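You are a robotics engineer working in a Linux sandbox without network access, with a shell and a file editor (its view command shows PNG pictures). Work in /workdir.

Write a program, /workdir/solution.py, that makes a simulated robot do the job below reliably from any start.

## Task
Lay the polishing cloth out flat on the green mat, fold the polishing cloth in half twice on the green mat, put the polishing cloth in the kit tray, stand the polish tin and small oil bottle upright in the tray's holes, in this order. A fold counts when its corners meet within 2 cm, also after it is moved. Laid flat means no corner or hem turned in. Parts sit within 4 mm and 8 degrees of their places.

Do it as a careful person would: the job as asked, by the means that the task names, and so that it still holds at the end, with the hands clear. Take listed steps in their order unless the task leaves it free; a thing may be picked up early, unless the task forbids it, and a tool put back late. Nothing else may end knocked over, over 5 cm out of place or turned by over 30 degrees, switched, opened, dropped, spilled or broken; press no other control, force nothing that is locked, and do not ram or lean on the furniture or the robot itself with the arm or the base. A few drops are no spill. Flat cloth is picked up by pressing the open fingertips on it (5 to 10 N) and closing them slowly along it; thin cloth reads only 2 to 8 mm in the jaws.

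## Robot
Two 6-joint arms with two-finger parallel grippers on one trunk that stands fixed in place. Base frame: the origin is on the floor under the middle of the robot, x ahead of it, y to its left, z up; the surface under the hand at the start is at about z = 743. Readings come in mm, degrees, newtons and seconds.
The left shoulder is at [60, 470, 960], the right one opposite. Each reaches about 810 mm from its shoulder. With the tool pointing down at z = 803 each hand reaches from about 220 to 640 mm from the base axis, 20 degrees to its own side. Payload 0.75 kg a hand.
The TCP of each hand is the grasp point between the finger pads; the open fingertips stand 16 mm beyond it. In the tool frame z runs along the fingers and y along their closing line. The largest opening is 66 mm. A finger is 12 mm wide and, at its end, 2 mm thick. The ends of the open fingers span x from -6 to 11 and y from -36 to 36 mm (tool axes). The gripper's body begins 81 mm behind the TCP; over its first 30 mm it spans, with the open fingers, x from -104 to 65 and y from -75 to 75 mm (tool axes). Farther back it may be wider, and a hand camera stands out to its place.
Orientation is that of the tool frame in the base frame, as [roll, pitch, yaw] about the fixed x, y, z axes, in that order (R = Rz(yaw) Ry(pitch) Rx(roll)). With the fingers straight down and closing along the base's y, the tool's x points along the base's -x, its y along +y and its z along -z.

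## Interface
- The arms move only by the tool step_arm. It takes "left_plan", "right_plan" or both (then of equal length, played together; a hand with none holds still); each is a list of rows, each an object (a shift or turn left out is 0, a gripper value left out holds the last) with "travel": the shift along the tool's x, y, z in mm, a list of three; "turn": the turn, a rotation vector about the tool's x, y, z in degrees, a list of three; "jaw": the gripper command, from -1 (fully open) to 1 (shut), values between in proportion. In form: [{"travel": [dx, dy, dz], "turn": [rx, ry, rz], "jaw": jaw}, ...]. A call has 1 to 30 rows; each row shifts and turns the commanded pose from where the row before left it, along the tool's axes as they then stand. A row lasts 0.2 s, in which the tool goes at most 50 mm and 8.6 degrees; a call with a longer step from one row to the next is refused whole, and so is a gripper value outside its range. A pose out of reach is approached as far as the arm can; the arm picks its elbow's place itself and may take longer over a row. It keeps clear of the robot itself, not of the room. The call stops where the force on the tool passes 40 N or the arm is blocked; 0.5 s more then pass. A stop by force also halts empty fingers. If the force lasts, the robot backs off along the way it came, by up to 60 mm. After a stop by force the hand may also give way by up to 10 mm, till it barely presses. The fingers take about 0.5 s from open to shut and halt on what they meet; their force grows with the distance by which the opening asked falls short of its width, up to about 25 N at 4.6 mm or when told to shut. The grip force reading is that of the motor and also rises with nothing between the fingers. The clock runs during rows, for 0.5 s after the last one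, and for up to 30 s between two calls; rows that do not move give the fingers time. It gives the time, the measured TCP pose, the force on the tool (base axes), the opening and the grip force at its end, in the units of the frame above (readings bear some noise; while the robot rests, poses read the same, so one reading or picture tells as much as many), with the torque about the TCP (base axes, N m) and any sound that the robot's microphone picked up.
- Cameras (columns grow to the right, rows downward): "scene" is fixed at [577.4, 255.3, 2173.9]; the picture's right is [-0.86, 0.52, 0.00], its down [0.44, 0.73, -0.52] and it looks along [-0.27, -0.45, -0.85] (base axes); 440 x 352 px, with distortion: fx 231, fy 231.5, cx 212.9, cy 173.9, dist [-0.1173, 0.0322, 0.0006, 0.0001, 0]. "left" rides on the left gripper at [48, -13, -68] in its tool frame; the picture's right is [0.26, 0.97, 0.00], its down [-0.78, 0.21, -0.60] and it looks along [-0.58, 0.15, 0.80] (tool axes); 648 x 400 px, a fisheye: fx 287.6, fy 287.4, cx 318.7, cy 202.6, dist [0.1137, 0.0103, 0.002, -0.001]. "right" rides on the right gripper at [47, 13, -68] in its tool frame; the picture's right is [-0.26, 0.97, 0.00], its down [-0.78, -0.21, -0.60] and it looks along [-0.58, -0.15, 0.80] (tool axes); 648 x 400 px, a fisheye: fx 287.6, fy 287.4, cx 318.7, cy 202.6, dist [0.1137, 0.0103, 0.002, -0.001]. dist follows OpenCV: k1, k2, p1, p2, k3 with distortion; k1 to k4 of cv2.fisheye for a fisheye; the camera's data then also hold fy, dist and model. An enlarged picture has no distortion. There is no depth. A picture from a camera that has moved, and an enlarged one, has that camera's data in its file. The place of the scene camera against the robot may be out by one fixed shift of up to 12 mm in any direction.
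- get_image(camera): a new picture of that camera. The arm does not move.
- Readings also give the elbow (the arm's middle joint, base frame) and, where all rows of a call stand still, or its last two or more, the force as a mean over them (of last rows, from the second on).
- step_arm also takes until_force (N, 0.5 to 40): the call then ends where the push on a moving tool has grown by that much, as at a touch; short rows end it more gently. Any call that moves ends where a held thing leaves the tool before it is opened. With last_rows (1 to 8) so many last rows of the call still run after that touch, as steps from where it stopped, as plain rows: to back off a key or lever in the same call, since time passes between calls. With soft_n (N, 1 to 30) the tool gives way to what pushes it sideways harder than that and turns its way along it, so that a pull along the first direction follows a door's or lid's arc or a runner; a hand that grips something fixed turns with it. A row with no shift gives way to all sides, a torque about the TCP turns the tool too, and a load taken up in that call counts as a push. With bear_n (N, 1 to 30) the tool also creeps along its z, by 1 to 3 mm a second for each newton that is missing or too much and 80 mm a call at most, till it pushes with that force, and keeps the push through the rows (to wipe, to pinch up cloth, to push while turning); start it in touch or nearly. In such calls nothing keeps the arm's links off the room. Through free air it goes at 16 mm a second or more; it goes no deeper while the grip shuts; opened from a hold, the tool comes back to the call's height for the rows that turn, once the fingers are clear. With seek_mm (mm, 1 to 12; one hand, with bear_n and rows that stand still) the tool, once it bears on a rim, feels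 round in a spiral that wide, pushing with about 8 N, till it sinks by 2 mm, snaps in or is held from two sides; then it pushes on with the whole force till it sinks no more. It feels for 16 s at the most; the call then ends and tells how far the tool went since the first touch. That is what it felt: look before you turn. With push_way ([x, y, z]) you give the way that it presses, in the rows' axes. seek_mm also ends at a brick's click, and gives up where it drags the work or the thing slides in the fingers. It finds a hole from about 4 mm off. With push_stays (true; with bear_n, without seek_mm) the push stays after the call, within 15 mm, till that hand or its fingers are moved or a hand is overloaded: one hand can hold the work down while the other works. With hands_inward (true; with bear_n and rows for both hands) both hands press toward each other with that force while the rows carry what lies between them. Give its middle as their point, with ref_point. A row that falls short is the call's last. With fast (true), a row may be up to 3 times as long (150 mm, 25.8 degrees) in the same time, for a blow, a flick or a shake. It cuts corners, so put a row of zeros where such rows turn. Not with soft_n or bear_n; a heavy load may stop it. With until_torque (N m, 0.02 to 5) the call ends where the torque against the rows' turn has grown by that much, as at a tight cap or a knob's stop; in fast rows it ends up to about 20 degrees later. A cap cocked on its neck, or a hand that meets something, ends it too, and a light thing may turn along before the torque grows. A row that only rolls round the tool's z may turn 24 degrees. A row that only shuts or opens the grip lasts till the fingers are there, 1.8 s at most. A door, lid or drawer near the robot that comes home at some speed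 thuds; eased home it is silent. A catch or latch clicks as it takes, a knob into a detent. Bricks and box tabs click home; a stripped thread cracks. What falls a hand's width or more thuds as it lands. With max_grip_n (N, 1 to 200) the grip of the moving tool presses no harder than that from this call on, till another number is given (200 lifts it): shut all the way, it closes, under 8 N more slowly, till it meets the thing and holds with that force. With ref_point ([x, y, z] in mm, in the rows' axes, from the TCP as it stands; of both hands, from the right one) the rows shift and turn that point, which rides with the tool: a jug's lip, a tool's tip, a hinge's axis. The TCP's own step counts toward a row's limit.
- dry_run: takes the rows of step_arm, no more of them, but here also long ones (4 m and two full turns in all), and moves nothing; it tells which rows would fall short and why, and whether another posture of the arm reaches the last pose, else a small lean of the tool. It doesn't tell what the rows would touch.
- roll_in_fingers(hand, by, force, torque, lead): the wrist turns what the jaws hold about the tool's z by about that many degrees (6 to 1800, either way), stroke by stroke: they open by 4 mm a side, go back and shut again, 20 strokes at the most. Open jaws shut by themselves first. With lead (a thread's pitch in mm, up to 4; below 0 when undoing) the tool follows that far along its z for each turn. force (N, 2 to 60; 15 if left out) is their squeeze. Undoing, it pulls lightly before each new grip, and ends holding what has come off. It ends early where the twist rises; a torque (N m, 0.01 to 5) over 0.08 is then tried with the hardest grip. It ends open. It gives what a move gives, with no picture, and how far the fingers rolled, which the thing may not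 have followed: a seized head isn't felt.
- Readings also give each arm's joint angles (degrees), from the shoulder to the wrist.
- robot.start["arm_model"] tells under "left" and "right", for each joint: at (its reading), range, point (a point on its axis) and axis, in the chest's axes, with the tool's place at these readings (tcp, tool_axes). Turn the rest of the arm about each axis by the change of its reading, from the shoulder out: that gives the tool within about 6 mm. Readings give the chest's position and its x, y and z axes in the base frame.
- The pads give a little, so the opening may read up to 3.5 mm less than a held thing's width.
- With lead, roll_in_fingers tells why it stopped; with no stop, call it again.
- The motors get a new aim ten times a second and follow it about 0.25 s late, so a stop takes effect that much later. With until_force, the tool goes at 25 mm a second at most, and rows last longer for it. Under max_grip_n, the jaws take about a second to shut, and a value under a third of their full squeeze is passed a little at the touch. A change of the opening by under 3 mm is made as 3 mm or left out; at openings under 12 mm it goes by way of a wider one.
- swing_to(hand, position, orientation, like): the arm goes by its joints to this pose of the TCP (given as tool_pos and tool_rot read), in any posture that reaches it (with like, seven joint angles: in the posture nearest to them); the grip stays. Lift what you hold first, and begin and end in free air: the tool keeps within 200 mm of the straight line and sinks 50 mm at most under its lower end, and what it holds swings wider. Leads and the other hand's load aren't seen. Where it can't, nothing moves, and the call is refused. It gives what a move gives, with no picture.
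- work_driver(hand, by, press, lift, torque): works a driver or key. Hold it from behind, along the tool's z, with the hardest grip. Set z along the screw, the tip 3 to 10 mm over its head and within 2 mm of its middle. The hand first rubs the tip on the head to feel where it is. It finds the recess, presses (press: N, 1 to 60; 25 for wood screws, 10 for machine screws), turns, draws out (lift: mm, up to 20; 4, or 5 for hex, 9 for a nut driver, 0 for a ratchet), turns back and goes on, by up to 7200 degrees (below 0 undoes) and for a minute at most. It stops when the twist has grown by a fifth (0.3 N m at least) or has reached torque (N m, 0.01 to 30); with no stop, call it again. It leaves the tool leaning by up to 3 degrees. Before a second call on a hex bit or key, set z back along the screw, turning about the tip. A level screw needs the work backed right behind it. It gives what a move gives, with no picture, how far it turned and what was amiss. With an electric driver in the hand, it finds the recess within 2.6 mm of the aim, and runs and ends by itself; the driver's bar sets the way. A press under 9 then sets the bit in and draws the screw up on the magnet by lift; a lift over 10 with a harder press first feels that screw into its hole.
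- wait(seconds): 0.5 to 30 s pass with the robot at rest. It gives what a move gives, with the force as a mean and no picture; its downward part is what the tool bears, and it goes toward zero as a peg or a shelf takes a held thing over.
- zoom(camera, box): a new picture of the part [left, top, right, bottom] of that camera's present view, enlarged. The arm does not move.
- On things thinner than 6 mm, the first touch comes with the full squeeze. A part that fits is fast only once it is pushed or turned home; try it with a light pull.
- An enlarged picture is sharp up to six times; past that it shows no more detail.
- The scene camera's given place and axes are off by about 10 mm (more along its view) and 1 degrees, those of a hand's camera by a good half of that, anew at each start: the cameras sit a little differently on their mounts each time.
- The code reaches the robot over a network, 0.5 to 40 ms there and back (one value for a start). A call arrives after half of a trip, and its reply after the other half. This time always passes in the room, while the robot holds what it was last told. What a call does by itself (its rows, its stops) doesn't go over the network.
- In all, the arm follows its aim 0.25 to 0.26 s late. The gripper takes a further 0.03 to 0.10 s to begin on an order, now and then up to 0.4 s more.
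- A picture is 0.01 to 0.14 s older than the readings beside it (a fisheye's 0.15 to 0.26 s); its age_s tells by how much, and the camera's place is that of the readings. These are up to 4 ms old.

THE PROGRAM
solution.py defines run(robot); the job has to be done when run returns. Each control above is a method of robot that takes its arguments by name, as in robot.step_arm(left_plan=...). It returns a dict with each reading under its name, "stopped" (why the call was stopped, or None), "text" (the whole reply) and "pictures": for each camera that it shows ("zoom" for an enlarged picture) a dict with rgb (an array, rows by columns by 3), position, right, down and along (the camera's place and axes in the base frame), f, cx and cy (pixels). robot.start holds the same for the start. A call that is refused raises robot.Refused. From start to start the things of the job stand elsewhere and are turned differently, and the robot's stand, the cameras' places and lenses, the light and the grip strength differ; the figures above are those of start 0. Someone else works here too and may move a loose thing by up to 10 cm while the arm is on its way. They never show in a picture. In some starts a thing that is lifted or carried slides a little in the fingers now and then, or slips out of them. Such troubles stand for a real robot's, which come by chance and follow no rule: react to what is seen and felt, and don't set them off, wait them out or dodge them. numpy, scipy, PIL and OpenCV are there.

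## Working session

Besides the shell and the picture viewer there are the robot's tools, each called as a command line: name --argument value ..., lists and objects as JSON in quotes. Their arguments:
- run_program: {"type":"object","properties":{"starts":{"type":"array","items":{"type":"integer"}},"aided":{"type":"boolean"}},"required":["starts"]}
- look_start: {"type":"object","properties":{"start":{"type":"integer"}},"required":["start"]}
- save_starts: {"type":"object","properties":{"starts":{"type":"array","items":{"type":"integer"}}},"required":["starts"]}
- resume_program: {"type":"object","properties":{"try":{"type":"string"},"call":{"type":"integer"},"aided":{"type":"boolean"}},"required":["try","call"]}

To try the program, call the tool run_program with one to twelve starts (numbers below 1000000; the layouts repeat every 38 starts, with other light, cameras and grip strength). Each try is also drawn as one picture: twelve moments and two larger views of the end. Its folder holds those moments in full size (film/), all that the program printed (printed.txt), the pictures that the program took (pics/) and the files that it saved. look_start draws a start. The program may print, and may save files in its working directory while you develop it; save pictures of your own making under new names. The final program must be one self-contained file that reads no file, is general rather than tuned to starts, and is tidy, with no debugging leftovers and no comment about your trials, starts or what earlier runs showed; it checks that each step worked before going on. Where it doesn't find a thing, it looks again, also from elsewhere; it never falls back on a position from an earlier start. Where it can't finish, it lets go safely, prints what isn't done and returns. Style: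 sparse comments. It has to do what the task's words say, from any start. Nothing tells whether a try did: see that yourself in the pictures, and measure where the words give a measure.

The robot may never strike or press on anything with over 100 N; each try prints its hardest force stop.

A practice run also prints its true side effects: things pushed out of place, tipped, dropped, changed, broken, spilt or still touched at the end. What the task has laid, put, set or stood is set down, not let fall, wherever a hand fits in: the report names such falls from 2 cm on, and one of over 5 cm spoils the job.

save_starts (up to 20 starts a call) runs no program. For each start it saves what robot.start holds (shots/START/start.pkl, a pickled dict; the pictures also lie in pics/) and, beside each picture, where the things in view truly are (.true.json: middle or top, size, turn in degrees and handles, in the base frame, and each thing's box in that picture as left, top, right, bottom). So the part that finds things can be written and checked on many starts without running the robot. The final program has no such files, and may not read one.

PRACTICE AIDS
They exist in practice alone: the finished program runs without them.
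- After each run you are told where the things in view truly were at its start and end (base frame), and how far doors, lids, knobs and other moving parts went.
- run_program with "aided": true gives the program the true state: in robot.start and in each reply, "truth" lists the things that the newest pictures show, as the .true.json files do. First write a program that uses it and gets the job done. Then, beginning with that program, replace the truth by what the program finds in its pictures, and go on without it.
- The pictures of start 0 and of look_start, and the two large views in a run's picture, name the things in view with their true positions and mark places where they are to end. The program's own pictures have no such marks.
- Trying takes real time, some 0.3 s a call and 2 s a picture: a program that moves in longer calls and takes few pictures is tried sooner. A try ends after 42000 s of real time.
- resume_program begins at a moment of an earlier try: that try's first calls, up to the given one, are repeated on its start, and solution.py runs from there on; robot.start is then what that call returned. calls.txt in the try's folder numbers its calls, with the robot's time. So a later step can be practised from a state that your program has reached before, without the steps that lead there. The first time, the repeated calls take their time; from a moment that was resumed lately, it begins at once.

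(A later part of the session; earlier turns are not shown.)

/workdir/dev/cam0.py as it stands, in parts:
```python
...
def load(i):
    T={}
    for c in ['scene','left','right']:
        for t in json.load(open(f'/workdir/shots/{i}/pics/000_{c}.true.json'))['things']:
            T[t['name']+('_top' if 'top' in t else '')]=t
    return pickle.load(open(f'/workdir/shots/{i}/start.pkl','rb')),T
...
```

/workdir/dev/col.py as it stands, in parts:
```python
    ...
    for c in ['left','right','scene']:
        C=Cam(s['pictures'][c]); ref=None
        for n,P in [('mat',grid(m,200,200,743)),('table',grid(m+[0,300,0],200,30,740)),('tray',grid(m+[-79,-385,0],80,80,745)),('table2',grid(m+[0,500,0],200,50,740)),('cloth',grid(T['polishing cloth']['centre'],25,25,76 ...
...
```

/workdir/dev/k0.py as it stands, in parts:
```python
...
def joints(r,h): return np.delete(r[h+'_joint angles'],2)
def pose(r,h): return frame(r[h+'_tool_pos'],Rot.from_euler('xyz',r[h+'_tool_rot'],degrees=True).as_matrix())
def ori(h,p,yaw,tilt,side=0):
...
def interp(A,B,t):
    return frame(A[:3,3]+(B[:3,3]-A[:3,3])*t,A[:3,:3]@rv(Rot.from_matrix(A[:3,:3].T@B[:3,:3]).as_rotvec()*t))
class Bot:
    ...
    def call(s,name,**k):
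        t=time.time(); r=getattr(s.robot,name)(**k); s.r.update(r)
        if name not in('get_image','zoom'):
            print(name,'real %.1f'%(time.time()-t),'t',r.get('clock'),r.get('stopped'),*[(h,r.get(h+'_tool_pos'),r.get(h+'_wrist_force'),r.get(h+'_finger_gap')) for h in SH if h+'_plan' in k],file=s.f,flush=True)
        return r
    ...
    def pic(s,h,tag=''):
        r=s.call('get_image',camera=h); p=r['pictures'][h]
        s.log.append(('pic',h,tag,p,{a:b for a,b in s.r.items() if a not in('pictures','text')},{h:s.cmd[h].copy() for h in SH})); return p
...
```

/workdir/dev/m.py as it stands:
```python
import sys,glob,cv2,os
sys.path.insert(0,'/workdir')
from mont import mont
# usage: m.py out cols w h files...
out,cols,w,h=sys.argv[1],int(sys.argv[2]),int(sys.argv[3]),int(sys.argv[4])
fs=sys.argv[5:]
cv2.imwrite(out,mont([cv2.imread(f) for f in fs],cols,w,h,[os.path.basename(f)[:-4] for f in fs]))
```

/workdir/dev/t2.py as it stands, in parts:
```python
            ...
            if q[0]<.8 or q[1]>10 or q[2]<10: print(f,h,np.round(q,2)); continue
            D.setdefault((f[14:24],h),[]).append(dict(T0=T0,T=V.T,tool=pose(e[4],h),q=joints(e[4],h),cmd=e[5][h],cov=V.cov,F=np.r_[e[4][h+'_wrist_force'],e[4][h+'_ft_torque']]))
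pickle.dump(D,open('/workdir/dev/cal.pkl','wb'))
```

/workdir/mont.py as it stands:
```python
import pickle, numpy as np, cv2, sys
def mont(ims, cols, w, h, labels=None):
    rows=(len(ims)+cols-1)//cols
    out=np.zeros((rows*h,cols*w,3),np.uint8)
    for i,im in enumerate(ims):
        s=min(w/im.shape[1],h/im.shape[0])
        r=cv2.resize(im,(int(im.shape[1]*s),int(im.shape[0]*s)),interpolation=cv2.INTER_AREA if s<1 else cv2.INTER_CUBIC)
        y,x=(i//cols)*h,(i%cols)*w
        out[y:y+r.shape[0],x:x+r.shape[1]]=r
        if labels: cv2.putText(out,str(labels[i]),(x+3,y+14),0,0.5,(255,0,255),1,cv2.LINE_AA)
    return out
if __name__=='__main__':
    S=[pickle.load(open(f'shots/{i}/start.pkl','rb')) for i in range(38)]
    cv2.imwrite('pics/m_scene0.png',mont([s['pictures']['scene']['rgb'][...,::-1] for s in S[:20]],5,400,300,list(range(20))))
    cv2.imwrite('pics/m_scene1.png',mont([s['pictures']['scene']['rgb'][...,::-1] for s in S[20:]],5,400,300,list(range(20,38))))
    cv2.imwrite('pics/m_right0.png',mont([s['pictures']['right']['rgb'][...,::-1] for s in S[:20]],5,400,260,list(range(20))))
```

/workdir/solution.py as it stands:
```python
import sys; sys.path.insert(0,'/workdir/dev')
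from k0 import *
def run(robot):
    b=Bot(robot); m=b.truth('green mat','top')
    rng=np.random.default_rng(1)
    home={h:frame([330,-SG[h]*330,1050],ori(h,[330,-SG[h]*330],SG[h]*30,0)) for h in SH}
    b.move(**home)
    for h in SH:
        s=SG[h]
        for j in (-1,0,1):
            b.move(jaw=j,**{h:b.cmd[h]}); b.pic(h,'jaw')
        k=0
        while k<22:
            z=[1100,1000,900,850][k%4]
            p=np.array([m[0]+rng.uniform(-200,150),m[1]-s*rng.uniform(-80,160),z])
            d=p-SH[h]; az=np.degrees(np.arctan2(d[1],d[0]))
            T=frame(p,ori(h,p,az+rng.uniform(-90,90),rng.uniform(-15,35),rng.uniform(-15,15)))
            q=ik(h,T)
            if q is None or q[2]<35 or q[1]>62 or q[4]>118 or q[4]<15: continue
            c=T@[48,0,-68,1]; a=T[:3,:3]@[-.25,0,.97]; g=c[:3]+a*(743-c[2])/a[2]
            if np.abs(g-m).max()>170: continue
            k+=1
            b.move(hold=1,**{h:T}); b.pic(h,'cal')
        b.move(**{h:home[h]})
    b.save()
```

```bash
mkdir -p /workdir/src && cd /workdir && rm -f runs/005_*/log.pkl.bak && cat > src/a_geometry.py <<'E'
"""Spread, fold and pack a polishing cloth, then stand the tin and the bottle in the tray.

Places are given in the mat's frame: origin in the middle of its top, x away from the
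robot, y to the robot's left, z up, in mm. Hand poses are those of the fingertips.
"""
import itertools

import cv2
import numpy as np
from scipy import ndimage
from scipy.optimize import least_squares
from scipy.spatial import cKDTree
from scipy.spatial.transform import Rotation

HANDS = ("left", "right")
SIDE = {"left": 1, "right": -1}
OTHER = {"left": "right", "right": "left"}
UP = np.array([0.0, 0.0, 1.0])

TIP = 16.0
FULL_GAP = 66.0
MAT_HEIGHT = 743.0
MAT_HALF = np.array([228.0, 238.0])
GRID_PITCH = 20.0
GRID_ORIGIN = np.array([10.0, 0.0])


class Failure(Exception):
    """A step that could not be done."""


# ---------------------------------------------------------------- geometry

def unit(v):
    v = np.asarray(v, float)
    return v / (np.linalg.norm(v, axis=-1, keepdims=True) + 1e-12)


def norm(v):
    return np.linalg.norm(v, axis=-1)


def perp(v):
    return np.stack([-v[..., 1], v[..., 0]], -1)


def heading(degrees):
    a = np.radians(degrees)
    return np.stack([np.cos(a), np.sin(a)], -1)


def bearing(v):
    return np.degrees(np.arctan2(v[..., 1], v[..., 0]))


def wrap(degrees):
    return (degrees + 180.0) % 360.0 - 180.0


def at(xy, z):
    return np.array([xy[0], xy[1], z], float)


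def turn_about(axis, degrees):
    """Rotation matrices about a coordinate axis, for any shape of angles."""
    a = np.radians(degrees)
    i, j = (axis + 1) % 3, (axis + 2) % 3
    R = np.zeros(np.shape(a) + (3, 3))
    R[..., axis, axis] = 1
    R[..., i, i] = R[..., j, j] = np.cos(a)
    R[..., j, i] = np.sin(a)
    R[..., i, j] = -np.sin(a)
    return R


def rot_y(degrees):
    return turn_about(1, degrees)


def rot_z(degrees):
    return turn_about(2, degrees)


def rot_vec(degrees):
    return Rotation.from_rotvec(degrees, degrees=True).as_matrix()


def vec_rot(R):
    return Rotation.from_matrix(R).as_rotvec(degrees=True)


def frame(p, R=np.eye(3)):
    T = np.zeros(np.shape(R)[:-2] + (4, 4))
    T[..., :3, :3], T[..., :3, 3], T[..., 3, 3] = R, p, 1
    return T


def shifted(T, by):
    return frame(T[:3, 3] + by, T[:3, :3])


def apply(T, points):
    return np.asarray(points, float) @ T[:3, :3].T + T[:3, 3]


def between(A, B, t):
    R = A[:3, :3] @ rot_vec(t * vec_rot(A[:3, :3].T @ B[:3, :3]))
    return frame(A[:3, 3] + t * (B[:3, 3] - A[:3, 3]), R)


def hand_pose(p, yaw, tilt=0.0):
    """Fingertips at p, level with each other, pointing down and by tilt toward yaw."""
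    return frame(p, rot_z(yaw) @ rot_y(180.0 - np.asarray(tilt, float)))
E
cat > src/b_arm.py <<'E'
# ---------------------------------------------------------------- arms

class Arm:
    """Kinematics of one arm, as read and as calibrated against the mat."""

    # joint offsets, camera mount shift and turn, sag of shoulder and elbow
    PRIOR = np.array([1.2, 1, 1, 3, 2, 3, 6, 6, 10, 0.5, 0.5, 0.5, 0.3, 0.3])

    def __init__(self, hand, start):
        model = start["arm_model"][hand]
        points = np.array(model["point"])
        upper = points[3] - points[1]
        self.hand = hand
        self.spin = np.sign(model["axis"][0][2])
        self.shoulder = points[1] + np.round(start["chest position"])
        self.links = norm(upper), norm(points[5] - points[3]), norm(model["tcp"] - points[5]) + TIP
        self.crook = np.degrees(np.arccos(upper[2] / norm(upper))) - model["at"][1]
        self.limits = np.delete(model["range"], 2, 0)
        self.base = np.eye(4)
        self.errors = np.zeros(len(self.PRIOR))
        self.read(start)
        self.mount = np.linalg.inv(self.chain(self.joints)) @ camera_frame(start["pictures"][hand])
        self.command = self.joints.copy()
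        self.goal = self.joints.copy()
        self.lead = np.zeros(6)

    def read(self, reply):
        key = self.hand + "_"
        if key + "tool_pos" not in reply:
            return
        R = Rotation.from_euler("xyz", reply[key + "tool_rot"], degrees=True).as_matrix()
        self.joints = self.unchain(frame(reply[key + "tool_pos"] + TIP * R[:, 2], R))
        self.force = np.array(reply.get(key + "mean force", reply[key + "wrist_force"]))
        self.gap = reply[key + "finger_gap"]

    def chain(self, q):
        """Fingertip pose in the base frame for joint angles q."""
        q = np.moveaxis(q, -1, 0)
        swivel = rot_z(self.spin * q[0])
        upper = swivel @ rot_y(q[1] + self.crook)
        fore = swivel @ rot_y(q[1] + q[2])
        tool = fore @ rot_z(self.spin * q[3]) @ rot_y(q[4]) @ rot_z(self.spin * q[5])
        tip = sum(R[..., 2] * length for R, length in zip((upper, fore, tool), self.links))
        return frame(self.shoulder + tip, tool)

    def unchain(self, T):
        """Joint angles for fingertip poses in the base frame; out of reach the arm is straight."""
        a, b, c = self.links
        wrist = T[..., :3, 3] - c * T[..., :3, 2] - self.shoulder
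        bend = np.arccos(np.clip((norm(wrist) ** 2 - a * a - b * b) / (2 * a * b), -1, 1))
        lean = np.arctan2(norm(wrist[..., :2]), wrist[..., 2])
        lean = lean - np.arctan2(b * np.sin(bend), a + b * np.cos(bend))
        swivel, lean, bend = bearing(wrist), np.degrees(lean), np.degrees(bend)
        M = np.swapaxes(rot_z(swivel) @ rot_y(lean + bend), -1, -2) @ T[..., :3, :3]
        pitch = np.degrees(np.arccos(np.clip(M[..., 2, 2], -1, 1)))
        roll = np.degrees(np.arctan2(M[..., 2, 1], -M[..., 2, 0]))
        return np.stack([self.spin * swivel, lean - self.crook, bend + self.crook,
                         self.spin * bearing(M[..., 2]), pitch, self.spin * roll], -1)

    def offsets(self, q):
        fore = np.sin(np.radians(q[..., 1] + q[..., 2]))
        upper = np.sin(np.radians(q[..., 1] + self.crook))
        d = np.zeros(q.shape) + self.errors[:6]
        d[..., 1] += self.errors[12] * (upper + 0.7 * fore - 1.4)
        d[..., 2] += self.errors[13] * (fore - 0.9)
        return d

    def place(self, q):
        """True fingertip pose in the mat's frame for the readings q."""
        return self.base @ self.chain(q + self.offsets(q))

    def solve(self, T):
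        q = self.unchain(np.linalg.inv(self.base) @ T)
        return q - self.offsets(q)

    def margin(self, T):
        """Degrees by which poses keep off joint limits and singular postures."""
        q = self.solve(T)
        low = np.maximum(self.limits[:, 0] + 4, [-120, -30, 32, -100, 14, -170])
        high = np.minimum(self.limits[:, 1] - 2, [120, 70, 165, 100, 124, 170])
        return np.minimum(q - low, high - q).min(-1)

    @property
    def eye(self):
        return self.mount @ frame(self.errors[6:9], rot_vec(self.errors[9:12]))

    @property
    def pose(self):
        return self.place(self.joints)

    @property
    def target(self):
        return self.place(self.goal)

    @property
    def root(self):
        return apply(self.base, self.shoulder)[:2]

    def outward(self, p):
        return bearing(np.asarray(p)[..., :2] - self.root)


class Calibration:
    """Fits the robot's stand, joint offsets and camera mounts to views of the mat."""

    STAND = np.array([-450.0, -30.0, -MAT_HEIGHT, 0.0])
    STAND_PRIOR = np.array([300.0, 300.0, 1.0, 1.0])
    FLOOR = np.diag(np.square([0.6] * 3 + [0.15] * 3))

    def __init__(self, arms):
        self.arms = arms
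        self.shots = {hand: [] for hand in HANDS}
        self.state = np.zeros(4 + 2 * len(Arm.PRIOR))
        self.assign(self.state)

    def assign(self, state):
        stand = self.STAND + self.STAND_PRIOR * state[:4]
        for hand, errors in zip(HANDS, state[4:].reshape(2, -1)):
            self.arms[hand].base = frame(stand[:3], rot_z(stand[3]))
            self.arms[hand].errors = Arm.PRIOR * errors

    def add(self, hand, camera, covariance):
        weight = np.linalg.cholesky(np.linalg.inv(covariance + self.FLOOR)).T
        self.shots[hand].append((self.arms[hand].joints, camera, weight))

    def fit(self):
        shots = {hand: [np.array(column) for column in zip(*rows)]
                 for hand, rows in self.shots.items() if rows}

        def residuals(state):
            self.assign(state)
            out = [state]
            for hand, (joints, cameras, weights) in shots.items():
                model = self.arms[hand].place(joints) @ self.arms[hand].eye
                turn = vec_rot(model[:, :3, :3] @ np.swapaxes(cameras[:, :3, :3], 1, 2))
                miss = np.einsum("nij,nj->ni", weights, np.c_[(model - cameras)[:, :3, 3], turn])
                out.append((miss / (1 + (norm(miss)[:, None] / 6) ** 2) ** 0.25).ravel())
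            return np.concatenate(out)

        self.state = least_squares(residuals, self.state, method="lm", ftol=1e-3).x
        self.assign(self.state)
E
cat > src/c_view.py <<'E'
# ---------------------------------------------------------------- pictures

MAT_CHROMA = np.array([0.52, 0.29])


def camera_frame(picture):
    u, _, v = np.linalg.svd(np.array([picture[k] for k in ("right", "down", "along")], float).T)
    return frame(picture["position"], u @ v)


def disc(radius):
    size = 2 * int(round(radius)) + 1
    return cv2.getStructuringElement(cv2.MORPH_ELLIPSE, (size, size))


def shrink(mask, radius):
    return cv2.erode(mask.astype(np.uint8), disc(radius)) > 0


def grow(mask, radius):
    return cv2.dilate(mask.astype(np.uint8), disc(radius)) > 0


def blur(image, sigma):
    return cv2.GaussianBlur(image.astype(np.float32), (0, 0), sigma)


class Lens:
    def __init__(self, picture):
        self.size = np.array(picture["rgb"].shape[1::-1])
        self.focal = np.array([picture["f"], picture.get("fy", picture["f"])])
        self.centre = np.array([picture["cx"], picture["cy"]])
        self.angles = np.linspace(0, 1.45, 3000)
        k = picture.get("dist", np.zeros(5))
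        if picture.get("model") == "fisheye":
            self.radii = self.angles * np.polyval([*k[3::-1], 1], self.angles ** 2)
        else:
            r = np.tan(self.angles)
            self.radii = np.maximum.accumulate(r * np.polyval([k[4], k[1], k[0], 1], r * r))

    def pixels(self, points):
        angle = np.arctan2(norm(points[..., :2]), points[..., 2])
        radius = np.interp(angle, self.angles, self.radii)
        return unit(points[..., :2]) * radius[..., None] * self.focal + self.centre

    def rays(self, pixels):
        flat = (np.asarray(pixels, float) - self.centre) / self.focal
        angle = np.interp(norm(flat), self.radii, self.angles)[..., None]
        return np.concatenate([unit(flat) * np.sin(angle), np.cos(angle)], -1)


class View:
    """A picture with its camera's pose and its colours as logs of green over red and blue."""

    def __init__(self, picture, pose, cast=None):
        self.rgb = np.asarray(picture["rgb"])
        self.lens = Lens(picture)
        self.pose = pose
        logs = np.log(blur(self.rgb, 0.9) + 3)
        self.light = logs[..., 1]
        chroma = self.light[..., None] - logs[..., ::2]
        self.cast = np.zeros(2) if cast is None else cast
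        sample = chroma[::3, ::3][self.light[::3, ::3] > 3.6] - MAT_CHROMA
        for radius in (0.22, 0.12, 0.08) if cast is None else (0.1, 0.08):
            near = sample[norm(sample - self.cast) < radius]
            if len(near) > 1000:
                self.cast = np.median(near, 0)
        chroma = chroma - self.cast.astype(np.float32)
        self.over_red, self.over_blue = chroma[..., 0], chroma[..., 1]
        self.mat = (norm(chroma - MAT_CHROMA) < 0.17) & (self.light > 3.3)

    def project(self, points):
        return self.lens.pixels(apply(np.linalg.inv(self.pose), points))

    def ground(self, pixels, z=0.0):
        """Where the pixels' rays meet the level z."""
        d = self.lens.rays(pixels) @ self.pose[:3, :3].T
        return self.pose[:3, 3] + d * ((z - self.pose[2, 3]) / np.minimum(d[..., 2], -1e-3))[..., None]


def grid_points(view):
    """Points on the mat's printed lines: pixels, normals and weights."""
    grey = blur(np.log(view.rgb.sum(2, dtype=np.float32) + 10), 1.5)
    gy, gx = np.gradient(grey)
    gxy, gxx = np.gradient(gx)
    gyy = np.gradient(gy, axis=0)
    spread = np.hypot(gxx - gyy, 2 * gxy)
    curve = (spread - gxx - gyy) / 2
    strength = np.minimum(curve, spread)
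    normal = heading(np.degrees(np.arctan2(-2 * gxy, gyy - gxx)) / 2)
    offset = (gx * normal[..., 0] + gy * normal[..., 1]) / np.maximum(curve, 1e-6)
    keep = shrink(grow(view.mat, 1), 5) & (np.abs(offset) < 0.6) & (strength > 0)
    keep[:3] = keep[-3:] = keep[:, :3] = keep[:, -3:] = False
    if keep.sum() < 300:
        return None
    keep &= strength > np.percentile(strength[keep], 55)
    pixels = np.argwhere(keep)[:, ::-1] + normal[keep] * offset[keep][:, None]
    return pixels, normal[keep], np.minimum(strength[keep] / np.percentile(strength[keep], 70), 1) ** 2


def fit_grid(view, shift_sigma, turn_sigma):
    """Camera pose and covariance that put the printed lines on the grid, up to whole cells."""
    found = grid_points(view)
    if found is None:
        return None
    pixels, normals, weights = found
    points = view.ground(pixels)
    along = np.abs(unit(view.ground(pixels + perp(normals)) - points))
    across = np.eye(3)[(along[:, 0] > along[:, 1]).astype(int)]
    scale = np.abs(((view.ground(pixels + normals) - points) * across).sum(1))
    keep = ((along * across).sum(1) < 0.35) & (scale < 3)
    if keep.sum() < 250:
        return None
    pixels, weights, across, scale, points = (a[keep] for a in (pixels, weights, across, scale, points))
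    rays = view.lens.rays(pixels)

    def off_line(p):
        d = ((p[:, :2] - GRID_ORIGIN) * across[:, :2]).sum(1)
        return (d + GRID_PITCH / 2) % GRID_PITCH - GRID_PITCH / 2

    seeds = points[::max(1, len(points) // 150), :2]
    distances = norm(seeds[:, None] - points[None, :, :2])
    window = np.exp(-0.5 * (distances / 28) ** 2) * weights
    phases = window @ (np.exp(2j * np.pi * off_line(points) / GRID_PITCH)[:, None] * across[:, :2])
    best = np.argmax(np.abs(phases).min(1) / np.sqrt(window.sum(1) + 10))
    pose = shifted(view.pose, at(-np.angle(phases[best]) / (2 * np.pi) * GRID_PITCH, 0))
    prior = np.diag([shift_sigma ** -2.0] * 3 + [turn_sigma ** -2.0] * 3)
    total = np.zeros(6)
    for radius, cut in zip((35, 35, 50, 50, 70, 70, 100, 100, 140, 190, 250, 350, 700, 700, 700),
                           (5, 4, 4, 3, 3, 3, 3, 2, 2, 2, 2, 2, 1, 0.5, 0.5)):
        d = rays @ pose[:3, :3].T
        reach = d * (-pose[2, 3] / np.minimum(d[:, 2:], -1e-3))
        miss = off_line(pose[:3, 3] + reach)
        slope = across - UP * ((reach * across).sum(1) / reach[:, 2])[:, None]
        J = np.c_[slope, np.radians(np.cross(reach, slope))]
        w = np.clip(1 - (miss / (cut + 1.2 * scale)) ** 2, 0, 1) ** 2
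        w *= 0.3 * weights * (distances[best] < radius) / (scale ** 2 + 0.1)
        information = J.T @ (J * w[:, None]) + prior
        step = -np.linalg.solve(information, J.T @ (w * miss) + prior @ total)
        total += step
        pose = frame(pose[:3, 3] + step[:3], rot_vec(step[3:]) @ pose[:3, :3])
    agree = (weights * np.cos(2 * np.pi * miss / GRID_PITCH)) @ across[:, :2]
    if (agree / (weights @ across[:, :2] + 10)).min() < 0.5:
        return None
    return pose, np.linalg.inv(information)


def fit_cells(view, pose, span):
    """Whole-cell shifts of the camera that fit the mat's edges about equally well."""
    v, u = np.mgrid[2:view.rgb.shape[0]:3, 2:view.rgb.shape[1]:3]
    d = view.lens.rays(np.stack([u, v], -1)) @ pose[:3, :3].T
    points = pose[:2, 3] - d[..., :2] * pose[2, 3] / np.minimum(d[..., 2:], -1e-3)
    near = np.abs(points).max(-1) < 400 + span
    bench = (view.over_blue < -0.02) & (view.over_red > 0.08) & (view.light > 4)
    on, off = (points[shrink(mask, 2)[v, u] & near] for mask in (view.mat, bench))
    shifts = GRID_PITCH * np.arange(-(span // GRID_PITCH), span // GRID_PITCH + 1)

    def inside(p, slack):
        x, y = (np.abs(p[:, a] + shifts[:, None]) < MAT_HALF[a] + slack for a in (0, 1))
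        return x.astype(np.float32) @ y.astype(np.float32).T

    wrong = len(on) - inside(on, 3) + inside(off, -3)
    if wrong.min() > 0.03 * len(on):
        return np.zeros((0, 2))
    return shifts[np.argwhere(wrong < wrong.min() + 8)]
E
cat > src/d_rig.py <<'E'
# ---------------------------------------------------------------- moving and looking

class Rig:
    """Both arms and their cameras."""

    FRICTION = np.array([0.25, 0.5, 0.45, 0.3, 0.3, 0.35])

    def __init__(self, robot):
        self.robot = robot
        self.arms = {hand: Arm(hand, robot.start) for hand in HANDS}
        self.lenses = {hand: Lens(robot.start["pictures"][hand]) for hand in HANDS}
        self.calibration = Calibration(self.arms)
        self.casts = {}

    def send(self, joints, gaps=None, **options):
        """Plays rows of joint commands; returns why the robot stopped, if it did."""
        count = max(len(rows) for rows in joints.values())
        for first in range(0, count, 30):
            plans, sent = {}, {}
            for hand, rows in joints.items():
                arm = self.arms[hand]
                index = np.arange(first, min(first + 30, count))
                sent[hand] = np.vstack([arm.command, np.asarray(rows)[np.minimum(index, len(rows) - 1)]])
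                tools = arm.chain(sent[hand]) @ frame(-TIP * UP)
                plan = [{"travel": step[:3, 3].tolist(), "turn": vec_rot(step[:3, :3]).tolist()}
                        for step in np.linalg.inv(tools[:-1]) @ tools[1:]]
                if gaps and hand in gaps:
                    openings = np.atleast_1d(gaps[hand])
                    for row, i in zip(plan, index):
                        row["jaw"] = float(1 - 2 * openings[min(i, len(openings) - 1)] / FULL_GAP)
                plans[hand + "_plan"] = plan
            reply = self.robot.step_arm(**plans, **options)
            for hand, arm in self.arms.items():
                arm.read(reply)
                if hand in sent:
                    arm.command = sent[hand][-1]
                    if reply["stopped"]:
                        arm.command, arm.goal, arm.lead = arm.joints.copy(), arm.joints.copy(), np.zeros(6)
            if reply["stopped"]:
                return reply["stopped"]
        return None

    def follow(self, joints, gaps=None, **options):
        """Follows joint paths, leading each joint by its friction."""
        commands = {}
        for hand, path in joints.items():
            arm = self.arms[hand]
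            commands[hand] = []
            for q in path:
                share = np.minimum(np.abs(q - arm.goal) / 0.4, 1)
                arm.lead = arm.lead + share * (np.sign(q - arm.goal) * self.FRICTION - arm.lead)
                arm.goal = q
                commands[hand].append(q + arm.lead)
        return self.send(commands, gaps, **options)

    def move(self, ways, speed=150.0, gaps=None, rest=0, **options):
        """Moves the hands together along straight lines through their lists of poses."""
        ways = {hand: [self.arms[hand].target, *np.reshape(way, (-1, 4, 4))] for hand, way in ways.items()}
        legs = np.max([[max(norm(B[:3, 3] - A[:3, 3]) / (0.2 * speed),
                            norm(vec_rot(A[:3, :3].T @ B[:3, :3])) / 6, 1e-3)
                        for A, B in zip(way, way[1:])] for way in ways.values()], 0)
        times = np.r_[0, np.cumsum(legs)]
        ticks = np.linspace(0, times[-1], int(np.ceil(times[-1])) + 1)[1:]
        marks = np.interp(np.r_[ticks, [times[-1]] * rest], times, np.arange(len(times))) - 1e-9
        joints = {}
        for hand, way in ways.items():
            poses = np.array([between(way[int(m)], way[int(m) + 1], m % 1) for m in marks])
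            if self.arms[hand].margin(poses).min() < -2:
                raise Failure(f"a move is out of the {hand} arm's reach")
            joints[hand] = self.arms[hand].solve(poses)
        return self.follow(joints, gaps, **options)

    def swing(self, poses, gaps=None):
        """Moves the hands through free air by their joints."""
        ends = {hand: self.arms[hand].solve(pose) for hand, pose in poses.items()}
        count = 1
        for hand, end in ends.items():
            arm = self.arms[hand]
            tools = arm.chain(np.linspace(arm.goal, end, 21))
            steps = np.linalg.inv(tools[:-1]) @ tools[1:]
            count = max(count, 20 * norm(steps[:, :3, 3]).max() / 38, 20 * norm(vec_rot(steps[:, :3, :3])).max() / 6.2)
        return self.follow({hand: np.linspace(self.arms[hand].goal, end, int(np.ceil(count)) + 1)[1:]
                            for hand, end in ends.items()}, gaps)

    def settle(self, hands, tolerance=1.0):
        """Corrects the commands of free hands till the readings are at their goals."""
        for _ in range(4):
            rows = {}
            for hand in hands:
                arm = self.arms[hand]
                if norm((arm.target - arm.pose)[:3, 3]) > tolerance:
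                    miss = arm.goal - arm.joints
                    pull = arm.command - arm.joints
                    sliding = np.sign(miss) * np.maximum(np.sign(miss) * pull, 0.8 * self.FRICTION)
                    arm.lead = np.clip(np.where(np.abs(miss) > 0.07, sliding, pull - miss), -1.5, 1.5)
                    rows[hand] = np.linspace(arm.command, arm.goal + arm.lead, 3)[1:]
            if not rows:
                break
            self.send(rows)

    def grip(self, gaps, rows=1, **options):
        """Takes the fingers to these openings over so many rows."""
        ramps = {hand: np.linspace(min(self.arms[hand].gap, FULL_GAP), gap, rows + 1)[1:].clip(0, FULL_GAP)
                 for hand, gap in gaps.items()}
        return self.send({hand: [self.arms[hand].command] * rows for hand in gaps}, ramps, **options)

    def pause(self, seconds=0.5):
        reply = self.robot.wait(seconds=seconds)
        for arm in self.arms.values():
            arm.read(reply)

    def look(self, hand, learn=True):
        """A picture from a hand; where the mat is in it, the calibration learns from it."""
        arm = self.arms[hand]
        picture = self.robot.get_image(camera=hand)["pictures"][hand]
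        view = View(picture, arm.pose @ arm.eye, self.casts.get(hand))
        known = len(self.calibration.shots[hand])
        found = learn and fit_grid(view, *((15, 5) if known < 4 else (4, 1)))
        if not found:
            return view
        pose, covariance = found
        self.casts[hand] = view.cast
        shifts = fit_cells(view, pose, 300 if known < 1 else 60)
        strays = norm(shifts + pose[:2, 3] - view.pose[:2, 3])
        if len(shifts) == 1 and known < 4 or len(shifts) and known >= 3 and strays.min() < 7:
            view.pose = shifted(pose, at(shifts[np.argmin(strays)], 0))
            self.calibration.add(hand, view.pose, covariance)
            self.calibration.fit()
        return view

    def zoom(self, hand, view, points):
        """An enlarged picture of the part of a view, just taken, that holds these points."""
        pixels = view.project(points)
        low, high = np.maximum(pixels.min(0), 0), np.minimum(pixels.max(0), view.lens.size)
        if (high - low).min() < 10:
            return view
        picture = self.robot.zoom(camera=hand, box=[int(x) for x in (*low, *high)])["pictures"]["zoom"]
        return View(picture, view.pose, view.cast)

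    def viewpoint(self, hand, point, distance, yaw, slant, row=85):
        """Hand pose that shows the point in this picture row, looking along yaw at this slant."""
        arm, lens = self.arms[hand], self.lenses[hand]
        ray = arm.eye[:3, :3] @ lens.rays([lens.centre[0], row])
        right = unit(arm.eye[:3, 0] - ray * (ray @ arm.eye[:3, 0]))
        sight = hand_pose(point, yaw, slant)[..., :3, :3]
        R = sight @ np.array([np.cross(right, ray), right, ray])
        return frame(point - distance * sight[..., 2] - R @ arm.eye[:3, 3], R)

    def calibrate(self):
        """Looks at the mat from a spread of postures."""
        # x and y of the point looked at, distance, turn from the arm's direction, slant
        stations = [(0, 60, 450, 0, 22), (-40, 120, 380, 50, 15), (40, 130, 380, -45, 20),
                    (-120, 170, 260, 85, 15), (60, 180, 260, 0, 35), (-130, 170, 240, -70, 15),
                    (-140, 170, 230, 0, -12), (-60, 100, 420, 20, 10), (0, 150, 330, -20, 30),
                    (-100, 150, 300, 40, 25), (-80, 140, 300, -50, 5)]
        for x, y, distance, turn, slant in stations:
            poses = {}
            for hand, arm in self.arms.items():
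                point = np.array([x, SIDE[hand] * y, 0.0])
                options = self.viewpoint(hand, point, distance, arm.outward(point) + SIDE[hand] * turn,
                                         slant + np.arange(0, 30, 5))
                options = options[arm.margin(options) > 0]
                if len(options) and len(self.calibration.shots[hand]) < 7:
                    poses[hand] = options[0]
            if poses:
                self.swing(poses, dict.fromkeys(poses, FULL_GAP))
                for hand in poses:
                    self.look(hand)
        if min(len(shots) for shots in self.calibration.shots.values()) < 4:
            raise Failure("the green mat was not found")
E
cat > build.sh <<'E'
#!/bin/bash
# joins the parts into dev/full.py
cd /workdir
python3 - <<'P'
import glob
open('dev/full.py','w').write('\n\n'.join(open(f).read() for f in sorted(glob.glob('src/*.py'))))
P
python3 -m py_compile dev/full.py
E
cat > dev/hook.py <<'E'

# ======== development hooks (never part of the final program)
import pickle, time, os, sys, traceback
np.set_printoptions(precision=1,suppress=True,linewidth=200)
class Spy:
    def __init__(s,robot):
        s.r=robot; s.start=robot.start; s.Refused=robot.Refused; s.last=dict(robot.start); s.n=0; s.f=open('log.txt','w'); s.t0=time.time(); s.rig=None; s.mat=None
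        os.makedirs('v',exist_ok=True); s.note_truth(robot.start)
    def note_truth(s,r):
        for t in r.get('truth',[]):
            if t['name']=='green mat': s.mat=np.array(t['top'])
    def __getattr__(s,name):
        def f(**k):
            r=getattr(s.r,name)(**k); s.n+=1; s.last.update(r); s.note_truth(r)
            if name in('get_image','zoom'): s.pic=list(r['pictures'].values())[0]
            if r.get('stopped'): s.log('STOP',r['stopped'][:200])
            return r
        return f
    def log(s,*a): print('[%d t%.0f r%.0f]'%(s.n,s.last.get('clock',0),time.time()-s.t0),*a,file=s.f,flush=True)
    def truth(s,name='polishing cloth',key='own_corners'):
        for t in s.last.get('truth',[]):
            if t['name']==name and key in t:
                v=np.array(t[key]); return v-s.mat if v.ndim and v.shape[-1]==3 and key!='size' else v
SPY=None
def log(*a): SPY.log(*a)
def _dump(kind,hand,view):
    p={k:v for k,v in SPY.pic.items() if k!='rgb'}
    cv2.imwrite('v/%04d_%s.png'%(SPY.n,hand),view.rgb[...,::-1])
    pickle.dump(dict(p=p,pose=view.pose,cast=view.cast,hand=hand,kind=kind,truth=SPY.last.get('truth'),mat=SPY.mat,arms={h:(a.pose,a.gap,a.eye) for h,a in SPY.rig.arms.items()},stack=[f.name for f in traceback.extract_stack()[-7:-2]]),open('v/%04d_%s.pkl'%(SPY.n,hand),'wb'))
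_look,_zoom=Rig.look,Rig.zoom
def look_(self,hand,*a,**k):
    arm=self.arms[hand]; before=arm.pose@arm.eye; n=len(self.calibration.shots[hand]); tip=np.linalg.inv(arm.eye)
    v=_look(self,hand,*a,**k); _dump('look',hand,v)
    d=((v.pose-before)@tip)[:3,3]
    if VERB or norm(d)>3 and n>6: log('look',hand,'learnt' if len(self.calibration.shots[hand])>n else 'NOT learnt',d)
    return v
def zoom_(self,hand,*a,**k):
    v=_zoom(self,hand,*a,**k); _dump('zoom',hand,v); return v
Rig.look,Rig.zoom=look_,zoom_
VERB=False
def checkpoint(rig,tag,**extra):
    d={k:v for k,v in rig.__dict__.items() if k!='robot'}
    pickle.dump((d,SPY.n,SPY.mat,SPY.start,extra),open('ck_%d.pkl'%SPY.n,'wb')); log('CHECKPOINT',tag)
def begin(robot,ck=None):
    global SPY
    SPY=Spy(robot)
    if ck is None: rig=Rig(SPY); extra={}
    else:
        d,SPY.n,SPY.mat,SPY.start,extra=_Un(open('/workdir/runs/'+ck,'rb')).load()
        rig=Rig.__new__(Rig); rig.__dict__.update(d); rig.robot=SPY
    SPY.rig=rig; SPY.extra=extra
    return rig
class _Un(pickle.Unpickler):
    def find_class(s,m,n): return globals()[n] if n in globals() and isinstance(globals()[n],type) and not m.startswith(('numpy','scipy')) else super().find_class(m,n)
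import types as _t
_m=_t.ModuleType('devmod'); sys.modules['devmod']=_m
for _k,_v in list(globals().items()):
    if isinstance(_v,type) and _v.__module__==Rig.__module__ and _v is not Rig: _v.__module__='devmod'; setattr(_m,_k,_v)
Rig.__module__='devmod'; _m.Rig=Rig
def snap(tag='',c=(0,0,60),half=(270,270,80)):
    """scene zoom for my own eyes"""
    p=SPY.start['pictures']['scene']; T=SPY.rig.arms['left'].base@camera_frame(p)
    u=Lens(p).pixels(apply(np.linalg.inv(T),np.array(c)+np.array(list(itertools.product((-1,1),repeat=3)))*half))
    m=u.mean(0); u=m+(u-m)*.72
    r=SPY.zoom(camera='scene',box=[int(x) for x in (*np.maximum(u.min(0),0),*np.minimum(u.max(0),[440,352]))])
    os.makedirs('s',exist_ok=True); cv2.imwrite('s/%04d_%s.png'%(SPY.n,tag),r['pictures']['zoom']['rgb'][...,::-1])
    t=SPY.truth()
    log('snap',tag,None if t is None else t.astype(int).tolist(),SPY.truth(key='lies_open'),'gaps',[a.gap for a in SPY.rig.arms.values()])
E
cat > exp.sh <<'E'
#!/bin/bash
# exp.sh file: solution.py = parts + hooks + experiment
cd /workdir; ./build.sh && cat dev/full.py dev/hook.py $1 > solution.py && python3 -m py_compile solution.py
E
chmod +x build.sh exp.sh
cat > dev/e1.py <<'E'
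def home(rig,h):
    a=rig.arms[h]; p=at(a.root+[270,-SIDE[h]*110],260); return hand_pose(p,a.outward(p),0)
def best(rig,h,p,yaws,tilts=range(0,60,5)):
    for t in tilts:
        for y in yaws:
            T=hand_pose(p,y,t)
            if min(rig.arms[h].margin(T),rig.arms[h].margin(shifted(T,UP*70)),rig.arms[h].margin(shifted(T,UP*-8)))>1: return T
def run(robot):
    global VERB; VERB=True
    rig=begin(robot); rig.calibrate()
    log('stand',rig.arms['left'].base[:3,3]+SPY.mat,*[a.errors for a in rig.arms.values()])
    rig.swing({h:home(rig,h) for h in HANDS}); snap('start'); checkpoint(rig,'cal')
    C=SPY.truth(); c=C[3]; mid=SPY.truth(key='centre'); d=unit((mid-c)[:2]); p=at(c[:2]+d*18,0)
    h=min(HANDS,key=lambda h:norm(p[:2]-rig.arms[h].root)); a=rig.arms[h]
    y0=a.outward(p); T=best(rig,h,p,[y0])
    rig.swing({h:shifted(T,UP*70)},{h:35}); rig.move({h:shifted(T,UP*25)},80); log('miss',(a.pose-a.target)[:3,3]); rig.settle([h]); log('miss',(a.pose-a.target)[:3,3]); rig.look(h)
    for z in (10,4,0,-3,-6):
        rig.move({h:shifted(T,UP*z)},30,rest=2); log(z,a.pose[:3,3]-p,a.force)
        if a.force[2]>10: break
    rig.look(h)
    rig.grip({h:0},8); log('gap',a.gap,a.force); rig.look(h); snap('gripped')
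    rig.move({h:shifted(T,UP*70)},80); log('gap',a.gap,a.force); rig.look(h); snap('lift')
    p2=at(a.root+heading(y0)*480,330)
    rig.move({h:hand_pose(p2,y0,25)},120); log('gap',a.gap,a.force); rig.look(h); snap('lift2')
    p2=at(a.root+heading(y0)*560,480)
    rig.move({h:hand_pose(p2,y0,60)},120); rig.pause(1); log('gap',a.gap,a.force); rig.look(h); snap('lift3',(0,0,200),(270,270,300))
    checkpoint(rig,'hang')
    o=OTHER[h]; q=at(p2,220); rig.swing({o:rig.viewpoint(o,q,330,rig.arms[o].outward(q),45,row=120)}); rig.look(o)
    rig.swing({o:home(rig,o)})
    rig.move({h:[hand_pose(at(a.root+heading(y0)*700,400),y0,70),hand_pose(at(a.root+heading(y0)*380,25),y0,15)]},120); snap('dragged'); rig.look(h)
    rig.grip({h:40}); rig.move({h:shifted(a.target,UP*100)}); rig.swing({h:home(rig,h)}); snap('end')
E
./exp.sh dev/e1.py
```

```text
(no output)
```

run_program --starts '[0,9,11]' --aided true

```text
start 0: the program ran to its end; ended at 72 s after 59 calls; force stops 0; side effects: none; picture: runs/006_start0/film.png
truly, at the start (base frame, mm): polishing cloth middle [527.0, -31.0, 758.0], its own corners [[487.0, 74.0, 751.0], [524.0, -35.0, 744.0], [611.0, -105.0, 747.0], [472.0, 26.0, 749.0]], 24% lying open; green mat top [493.0, -19.0, 743.0], turned -90.0 degrees; kit tray top [414.0, -404.0, 745.0], turned -90.0 degrees; polish tin middle [313.0, 280.0, 754.0], turned -92.0 degrees; small oil bottle middle [448.0, 271.0, 777.0], turned 172.0 degrees; kit tray middle [453.0, -404.0, 755.0], turned -90.0 degrees
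truly, at the end (base frame, mm): polishing cloth middle [370.0, 133.0, 763.0], its own corners [[366.0, 186.0, 744.0], [341.0, 103.0, 748.0], [457.0, 23.0, 744.0], [295.0, 196.0, 747.0]], 20% lying open; green mat top [493.0, -19.0, 743.0], turned -90.0 degrees; kit tray top [414.0, -404.0, 745.0], turned -90.0 degrees; polish tin middle [313.0, 280.0, 754.0], turned -92.0 degrees; small oil bottle middle [448.0, 271.0, 777.0], turned 172.0 degrees; kit tray middle [453.0, -404.0, 755.0], turned -90.0 degrees; four-slot shelf middle [483.0, 680.0, 746.0], turned -90.0 degrees

start 9: the program crashed; ended at 35 s after 29 calls; force stops 0; side effects: none; picture: runs/006_start9/film.png
truly, at the start (base frame, mm): polishing cloth middle [453.0, 56.0, 759.0], its own corners [[372.0, 121.0, 744.0], [456.0, 43.0, 744.0], [599.0, 23.0, 753.0], [383.0, 73.0, 768.0]], 25% lying open; green mat top [443.0, 31.0, 743.0], turned -90.0 degrees; kit tray top [364.0, -354.0, 745.0], turned -90.0 degrees; polish tin middle [422.0, 354.0, 754.0], turned -35.0 degrees; small oil bottle middle [260.0, 338.0, 777.0], turned 52.0 degrees; kit tray middle [403.0, -354.0, 755.0], turned -90.0 degrees
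truly, at the end (base frame, mm): polishing cloth middle [453.0, 56.0, 759.0], its own corners [[372.0, 121.0, 744.0], [456.0, 43.0, 744.0], [599.0, 23.0, 753.0], [383.0, 73.0, 768.0]], 25% lying open; green mat top [443.0, 31.0, 743.0], turned -90.0 degrees; kit tray top [364.0, -354.0, 745.0], turned -90.0 degrees; polish tin middle [422.0, 354.0, 754.0], turned -35.0 degrees; small oil bottle middle [260.0, 338.0, 777.0], turned 52.0 degrees; kit tray middle [403.0, -354.0, 755.0], turned -90.0 degrees
Traceback (most recent call last):
  File "solution.py", line 673, in run
    rig=begin(robot); rig.calibrate()
                      ~~~~~~~~~~~~~^^
  File "solution.py", line 595, in calibrate
    raise Failure("the green mat was not found")
devmod.Failure: the green mat was not found

start 11: the program ran to its end; ended at 74 s after 60 calls; force stops 0; side effects: none; picture: runs/006_start11/film.png
truly, at the start (base frame, mm): polishing cloth middle [401.0, -46.0, 757.0], its own corners [[327.0, 48.0, 744.0], [412.0, -49.0, 744.0], [512.0, -138.0, 744.0], [331.0, -57.0, 744.0]], 27% lying open; green mat top [393.0, 31.0, 743.0], turned -90.0 degrees; kit tray top [314.0, -354.0, 745.0], turned -90.0 degrees; polish tin middle [355.0, 324.0, 754.0], turned 81.0 degrees; small oil bottle middle [434.0, 327.0, 777.0], turned 94.0 degrees; kit tray middle [353.0, -354.0, 755.0], turned -90.0 degrees
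truly, at the end (base frame, mm): polishing cloth middle [330.0, -93.0, 763.0], its own corners [[379.0, 52.0, 744.0], [274.0, -91.0, 744.0], [401.0, -15.0, 744.0], [264.0, -147.0, 757.0]], 22% lying open; green mat top [393.0, 31.0, 743.0], turned -90.0 degrees; kit tray top [314.0, -354.0, 745.0], turned -90.0 degrees; polish tin middle [355.0, 324.0, 754.0], turned 81.0 degrees; small oil bottle middle [434.0, 327.0, 777.0], turned 94.0 degrees; kit tray middle [353.0, -354.0, 755.0], turned -90.0 degrees; teal dowel middle [340.0, -699.0, 783.0], turned -90.0 degrees; teal dowel middle [302.0, -699.0, 783.0], turned -90.0 degrees; teal dowel middle [378.0, -699.0, 783.0], turned -90.0 degrees; teal dowel middle [416.0, -699.0, 783.0], turned -90.0 degrees; teal dowel middle [454.0, -699.0, 783.0], turned -90.0 degrees; dowel holder middle [378.0, -699.0, 751.0], turned -90.0 degrees
```

```bash
cd /workdir; cat runs/006_start0/log.txt; grep -v look runs/006_start9/log.txt; tail -n 2 runs/006_start0/calls.txt
```

```text
[2 t3 r3] look left learnt [-34.7  40.7  -9.4]
[3 t3 r3] look right learnt [-0.1 17.3  0.4]
[5 t6 r6] look left learnt [-3.1  2.6  3.3]
[6 t6 r6] look right learnt [-4.2  2.5  0.8]
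[8 t10 r9] look left learnt [-1.2  4.  -0.2]
[9 t10 r10] look right learnt [-1.2 -3.7  0.3]
[11 t15 r13] look left learnt [ 2.8 -3.4  2.1]
[12 t15 r14] look right learnt [-0.3 -0.6  0.2]
[14 t18 r16] look left learnt [-3.5  1.7 -0.1]
[15 t18 r17] look right learnt [ 1.  -1.3 -0.1]
[17 t22 r20] look left learnt [ 5.9  0.9 -0.2]
[18 t22 r21] look right learnt [ 0.6 -0.8  0.3]
[20 t26 r23] look left learnt [ 1.   1.  -1.8]
[21 t26 r24] look right learnt [ 0.4 -0.4  0.4]
[21 t26 r24] stand [-0.1  2.  -0.3] [ 0.6 -0.   0.3 -1.7 -0.5  1.9 -2.1  1.5  9.7  0.1 -0.  -0.1 -0.2  0. ] [ 1.7  0.6 -0.4 -3.9 -0.7 -3.8  2.   3.3 -1.7  0.4 -0.3 -0.4 -0.1  0. ]
[23 t29 r26] snap start [[-6, 93, 8], [31, -16, 1], [118, -86, 4], [-21, 45, 6]] 0.24 gaps [66.0, 66.0]
[23 t29 r26] CHECKPOINT cal
[25 t33 r29] miss [ 0.1 -1.4 -1.8]
[29 t37 r39] miss [ 2.6 -2.8  4.4]
[30 t37 r40] look left learnt [ 1.3  2.4 -1.8]
[31 t38 r42] 10 [ 0.6 -1.8  9.4] [-1.5  2.1  2.2]
[32 t40 r46] 4 [-0.5 -1.4  3. ] [-5.1  5.8  3.4]
[33 t41 r51] 0 [ 0.3 -2.   2.4] [-8.9  9.3  6.1]
[34 t42 r56] -3 [ 1.2 -2.9  2.2] [-7.   8.2  8.4]
[35 t43 r60] -6 [ 2.1 -3.8  2.5] [-8.   9.2  9.9]
[36 t43 r61] look left learnt [ 0.8  0.4 -0.4]
[37 t47 r81] gap 3.1 [-6.8  7.7  8.9]
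[38 t47 r82] look left learnt [ 0.7  0.3 -0.1]
[39 t47 r83] snap gripped [[-21, 76, 9], [31, -20, 1], [118, -85, 2], [-21, 50, 8]] 0.23 gaps [3.1, 66.0]
[40 t49 r90] gap 2.0 [ 1.4 -1.6 -4.8]
[41 t49 r90] look left learnt [ 0.1 -0.1 -4. ]
[42 t49 r91] snap lift [[-31, 69, 8], [29, -11, 1], [103, -66, 2], [-27, 56, 63]] 0.21 gaps [2.0, 66.0]
[43 t53 r101] gap 2.0 [ 5.4 -4.7 -0.8]
[44 t53 r102] look left learnt [-0.4 -1.9  0.1]
[45 t53 r102] snap lift2 [[-122, 201, 175], [-115, 106, 241], [-68, 84, 110], [-125, 159, 321]] 0.11 gaps [2.0, 66.0]
[47 t56 r112] gap 2.0 [-5.   5.4 -4.5]
[48 t56 r113] look left NOT learnt [0. 0. 0.]
[49 t56 r113] snap lift3 [[-51, 145, 327], [-65, 46, 396], [-17, 22, 267], [-66, 91, 458]] 0.11 gaps [2.0, 66.0]
[49 t56 r113] CHECKPOINT hang
[51 t59 r120] look right NOT learnt [0. 0. 0.]
[54 t67 r145] snap dragged [[-128, 205, 1], [-149, 122, 12], [-36, 43, 4], [-196, 226, 24]] 0.18 gaps [2.0, 66.0]
[55 t67 r146] look left learnt [ 1.1 -0.7  0.9]
[59 t72 r151] snap end [[-127, 205, 1], [-152, 122, 5], [-36, 42, 1], [-198, 215, 4]] 0.2 gaps [40.0, 66.0]
58 71.6 s step_arm
59 71.6 s zoom
```

```bash
cd /workdir; R=runs/006_start0; python3 dev/m.py pics/a.png 4 486 340 $R/v/00{30,36,38,41,44,48,51,55}*.png $R/s/*{lift,lift2,dragged,end}.png; cat runs/006_start9/log.txt | head -24; grep -v "look" runs/006_start11/log.txt | cut -c1-200
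```

```text
[2 t3 r2] look left learnt [ 4.5 -1.5  3.3]
[3 t3 r3] look right NOT learnt [0. 0. 0.]
[5 t5 r5] look left learnt [-0.5 -1.4  2.1]
[6 t5 r6] look right NOT learnt [0. 0. 0.]
[8 t9 r8] look left learnt [-3.6  1.1  0. ]
[9 t9 r9] look right NOT learnt [0. 0. 0.]
[11 t14 r12] look left learnt [ 3.3 -1.8  0.6]
[12 t14 r13] look right NOT learnt [0. 0. 0.]
[14 t18 r16] look left learnt [ 1.4  0.1 -0.3]
[15 t18 r16] look right NOT learnt [0. 0. 0.]
[17 t22 r19] look left learnt [ 2.5  1.2 -0.5]
[18 t22 r20] look right NOT learnt [0. 0. 0.]
[20 t25 r22] look left learnt [-0.6 -0.8 -1.4]
[21 t25 r23] look right NOT learnt [0. 0. 0.]
[23 t27 r24] look right NOT learnt [0. 0. 0.]
[25 t29 r26] look right NOT learnt [0. 0. 0.]
[27 t32 r28] look right NOT learnt [0. 0. 0.]
[29 t35 r31] look right NOT learnt [0. 0. 0.]
[23 t27 r25] stand [ 2.5 -2.6 -0.4] [ 1.4 -0.8  1.8 -2.4 -2.2 -0.3 -0.7  8.2  5.3  0.4  0.4  0.3  0.2  0.1] [-1.2 -0.5 -0.   3.   1.6 -4.8 -0.1 -0.1  1.4 -0.2  0.  -0.1 -0.1  0. ]
[25 t29 r27] snap start [[-66, 17, 1], [19, -80, 1], [119, -169, 1], [-62, -88, 1]] 0.27 gaps [66.0, 66.0]
[25 t29 r27] CHECKPOINT cal
[27 t33 r30] miss [-0.1  1.5 -1.1]
[31 t37 r37] miss [ 1.5 -1.   0.3]
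[33 t39 r41] 10 [ 0.8 -0.7  9.3] [1.4 0.6 2.4]
[34 t40 r45] 4 [ 1.  -0.5  4.8] [1.1 0.8 3.6]
[35 t41 r48] 0 [ 1.2 -0.3  3.9] [-2.5 -4.1  8.1]
[36 t42 r54] -3 [ 1.4 -0.   3.7] [-4.6 -7.4 11.8]
[38 t50 r85] gap 2.8 [-0.4 -2.5  9.6]
[40 t50 r87] snap gripped [[-66, 16, 1], [14, -78, 1], [120, -167, 1], [-54, -92, 1]] 0.26 gaps [66.0, 2.8]
[41 t52 r92] gap 2.8 [-0.1  0.  -4.2]
[43 t52 r94] snap lift [[-67, 17, 1], [-41, -94, 1], [130, -126, 1], [-60, -98, 54]] 0.26 gaps [66.0, 2.8]
[44 t55 r102] gap 2.8 [-0.3  0.8 -4.8]
[46 t55 r103] snap lift2 [[-58, -14, 122], [-104, -94, 254], [-32, -70, 119], [-70, -113, 310]] 0.12 gaps [66.0, 2.8]
[48 t58 r114] gap 2.8 [-3.3 -3.7 -2.8]
[50 t58 r115] snap lift3 [[-7, 48, 284], [-60, -18, 416], [21, -3, 274], [-19, -36, 461]] 0.11 gaps [66.0, 2.8]
[50 t58 r115] CHECKPOINT hang
[55 t69 r148] snap dragged [[-14, 21, 1], [-119, -120, 1], [8, -46, 1], [-126, -194, 14]] 0.22 gaps [66.0, 2.8]
[60 t74 r155] snap end [[-14, 21, 1], [-119, -122, 1], [8, -46, 1], [-129, -178, 14]] 0.22 gaps [66.0, 39.7]
```

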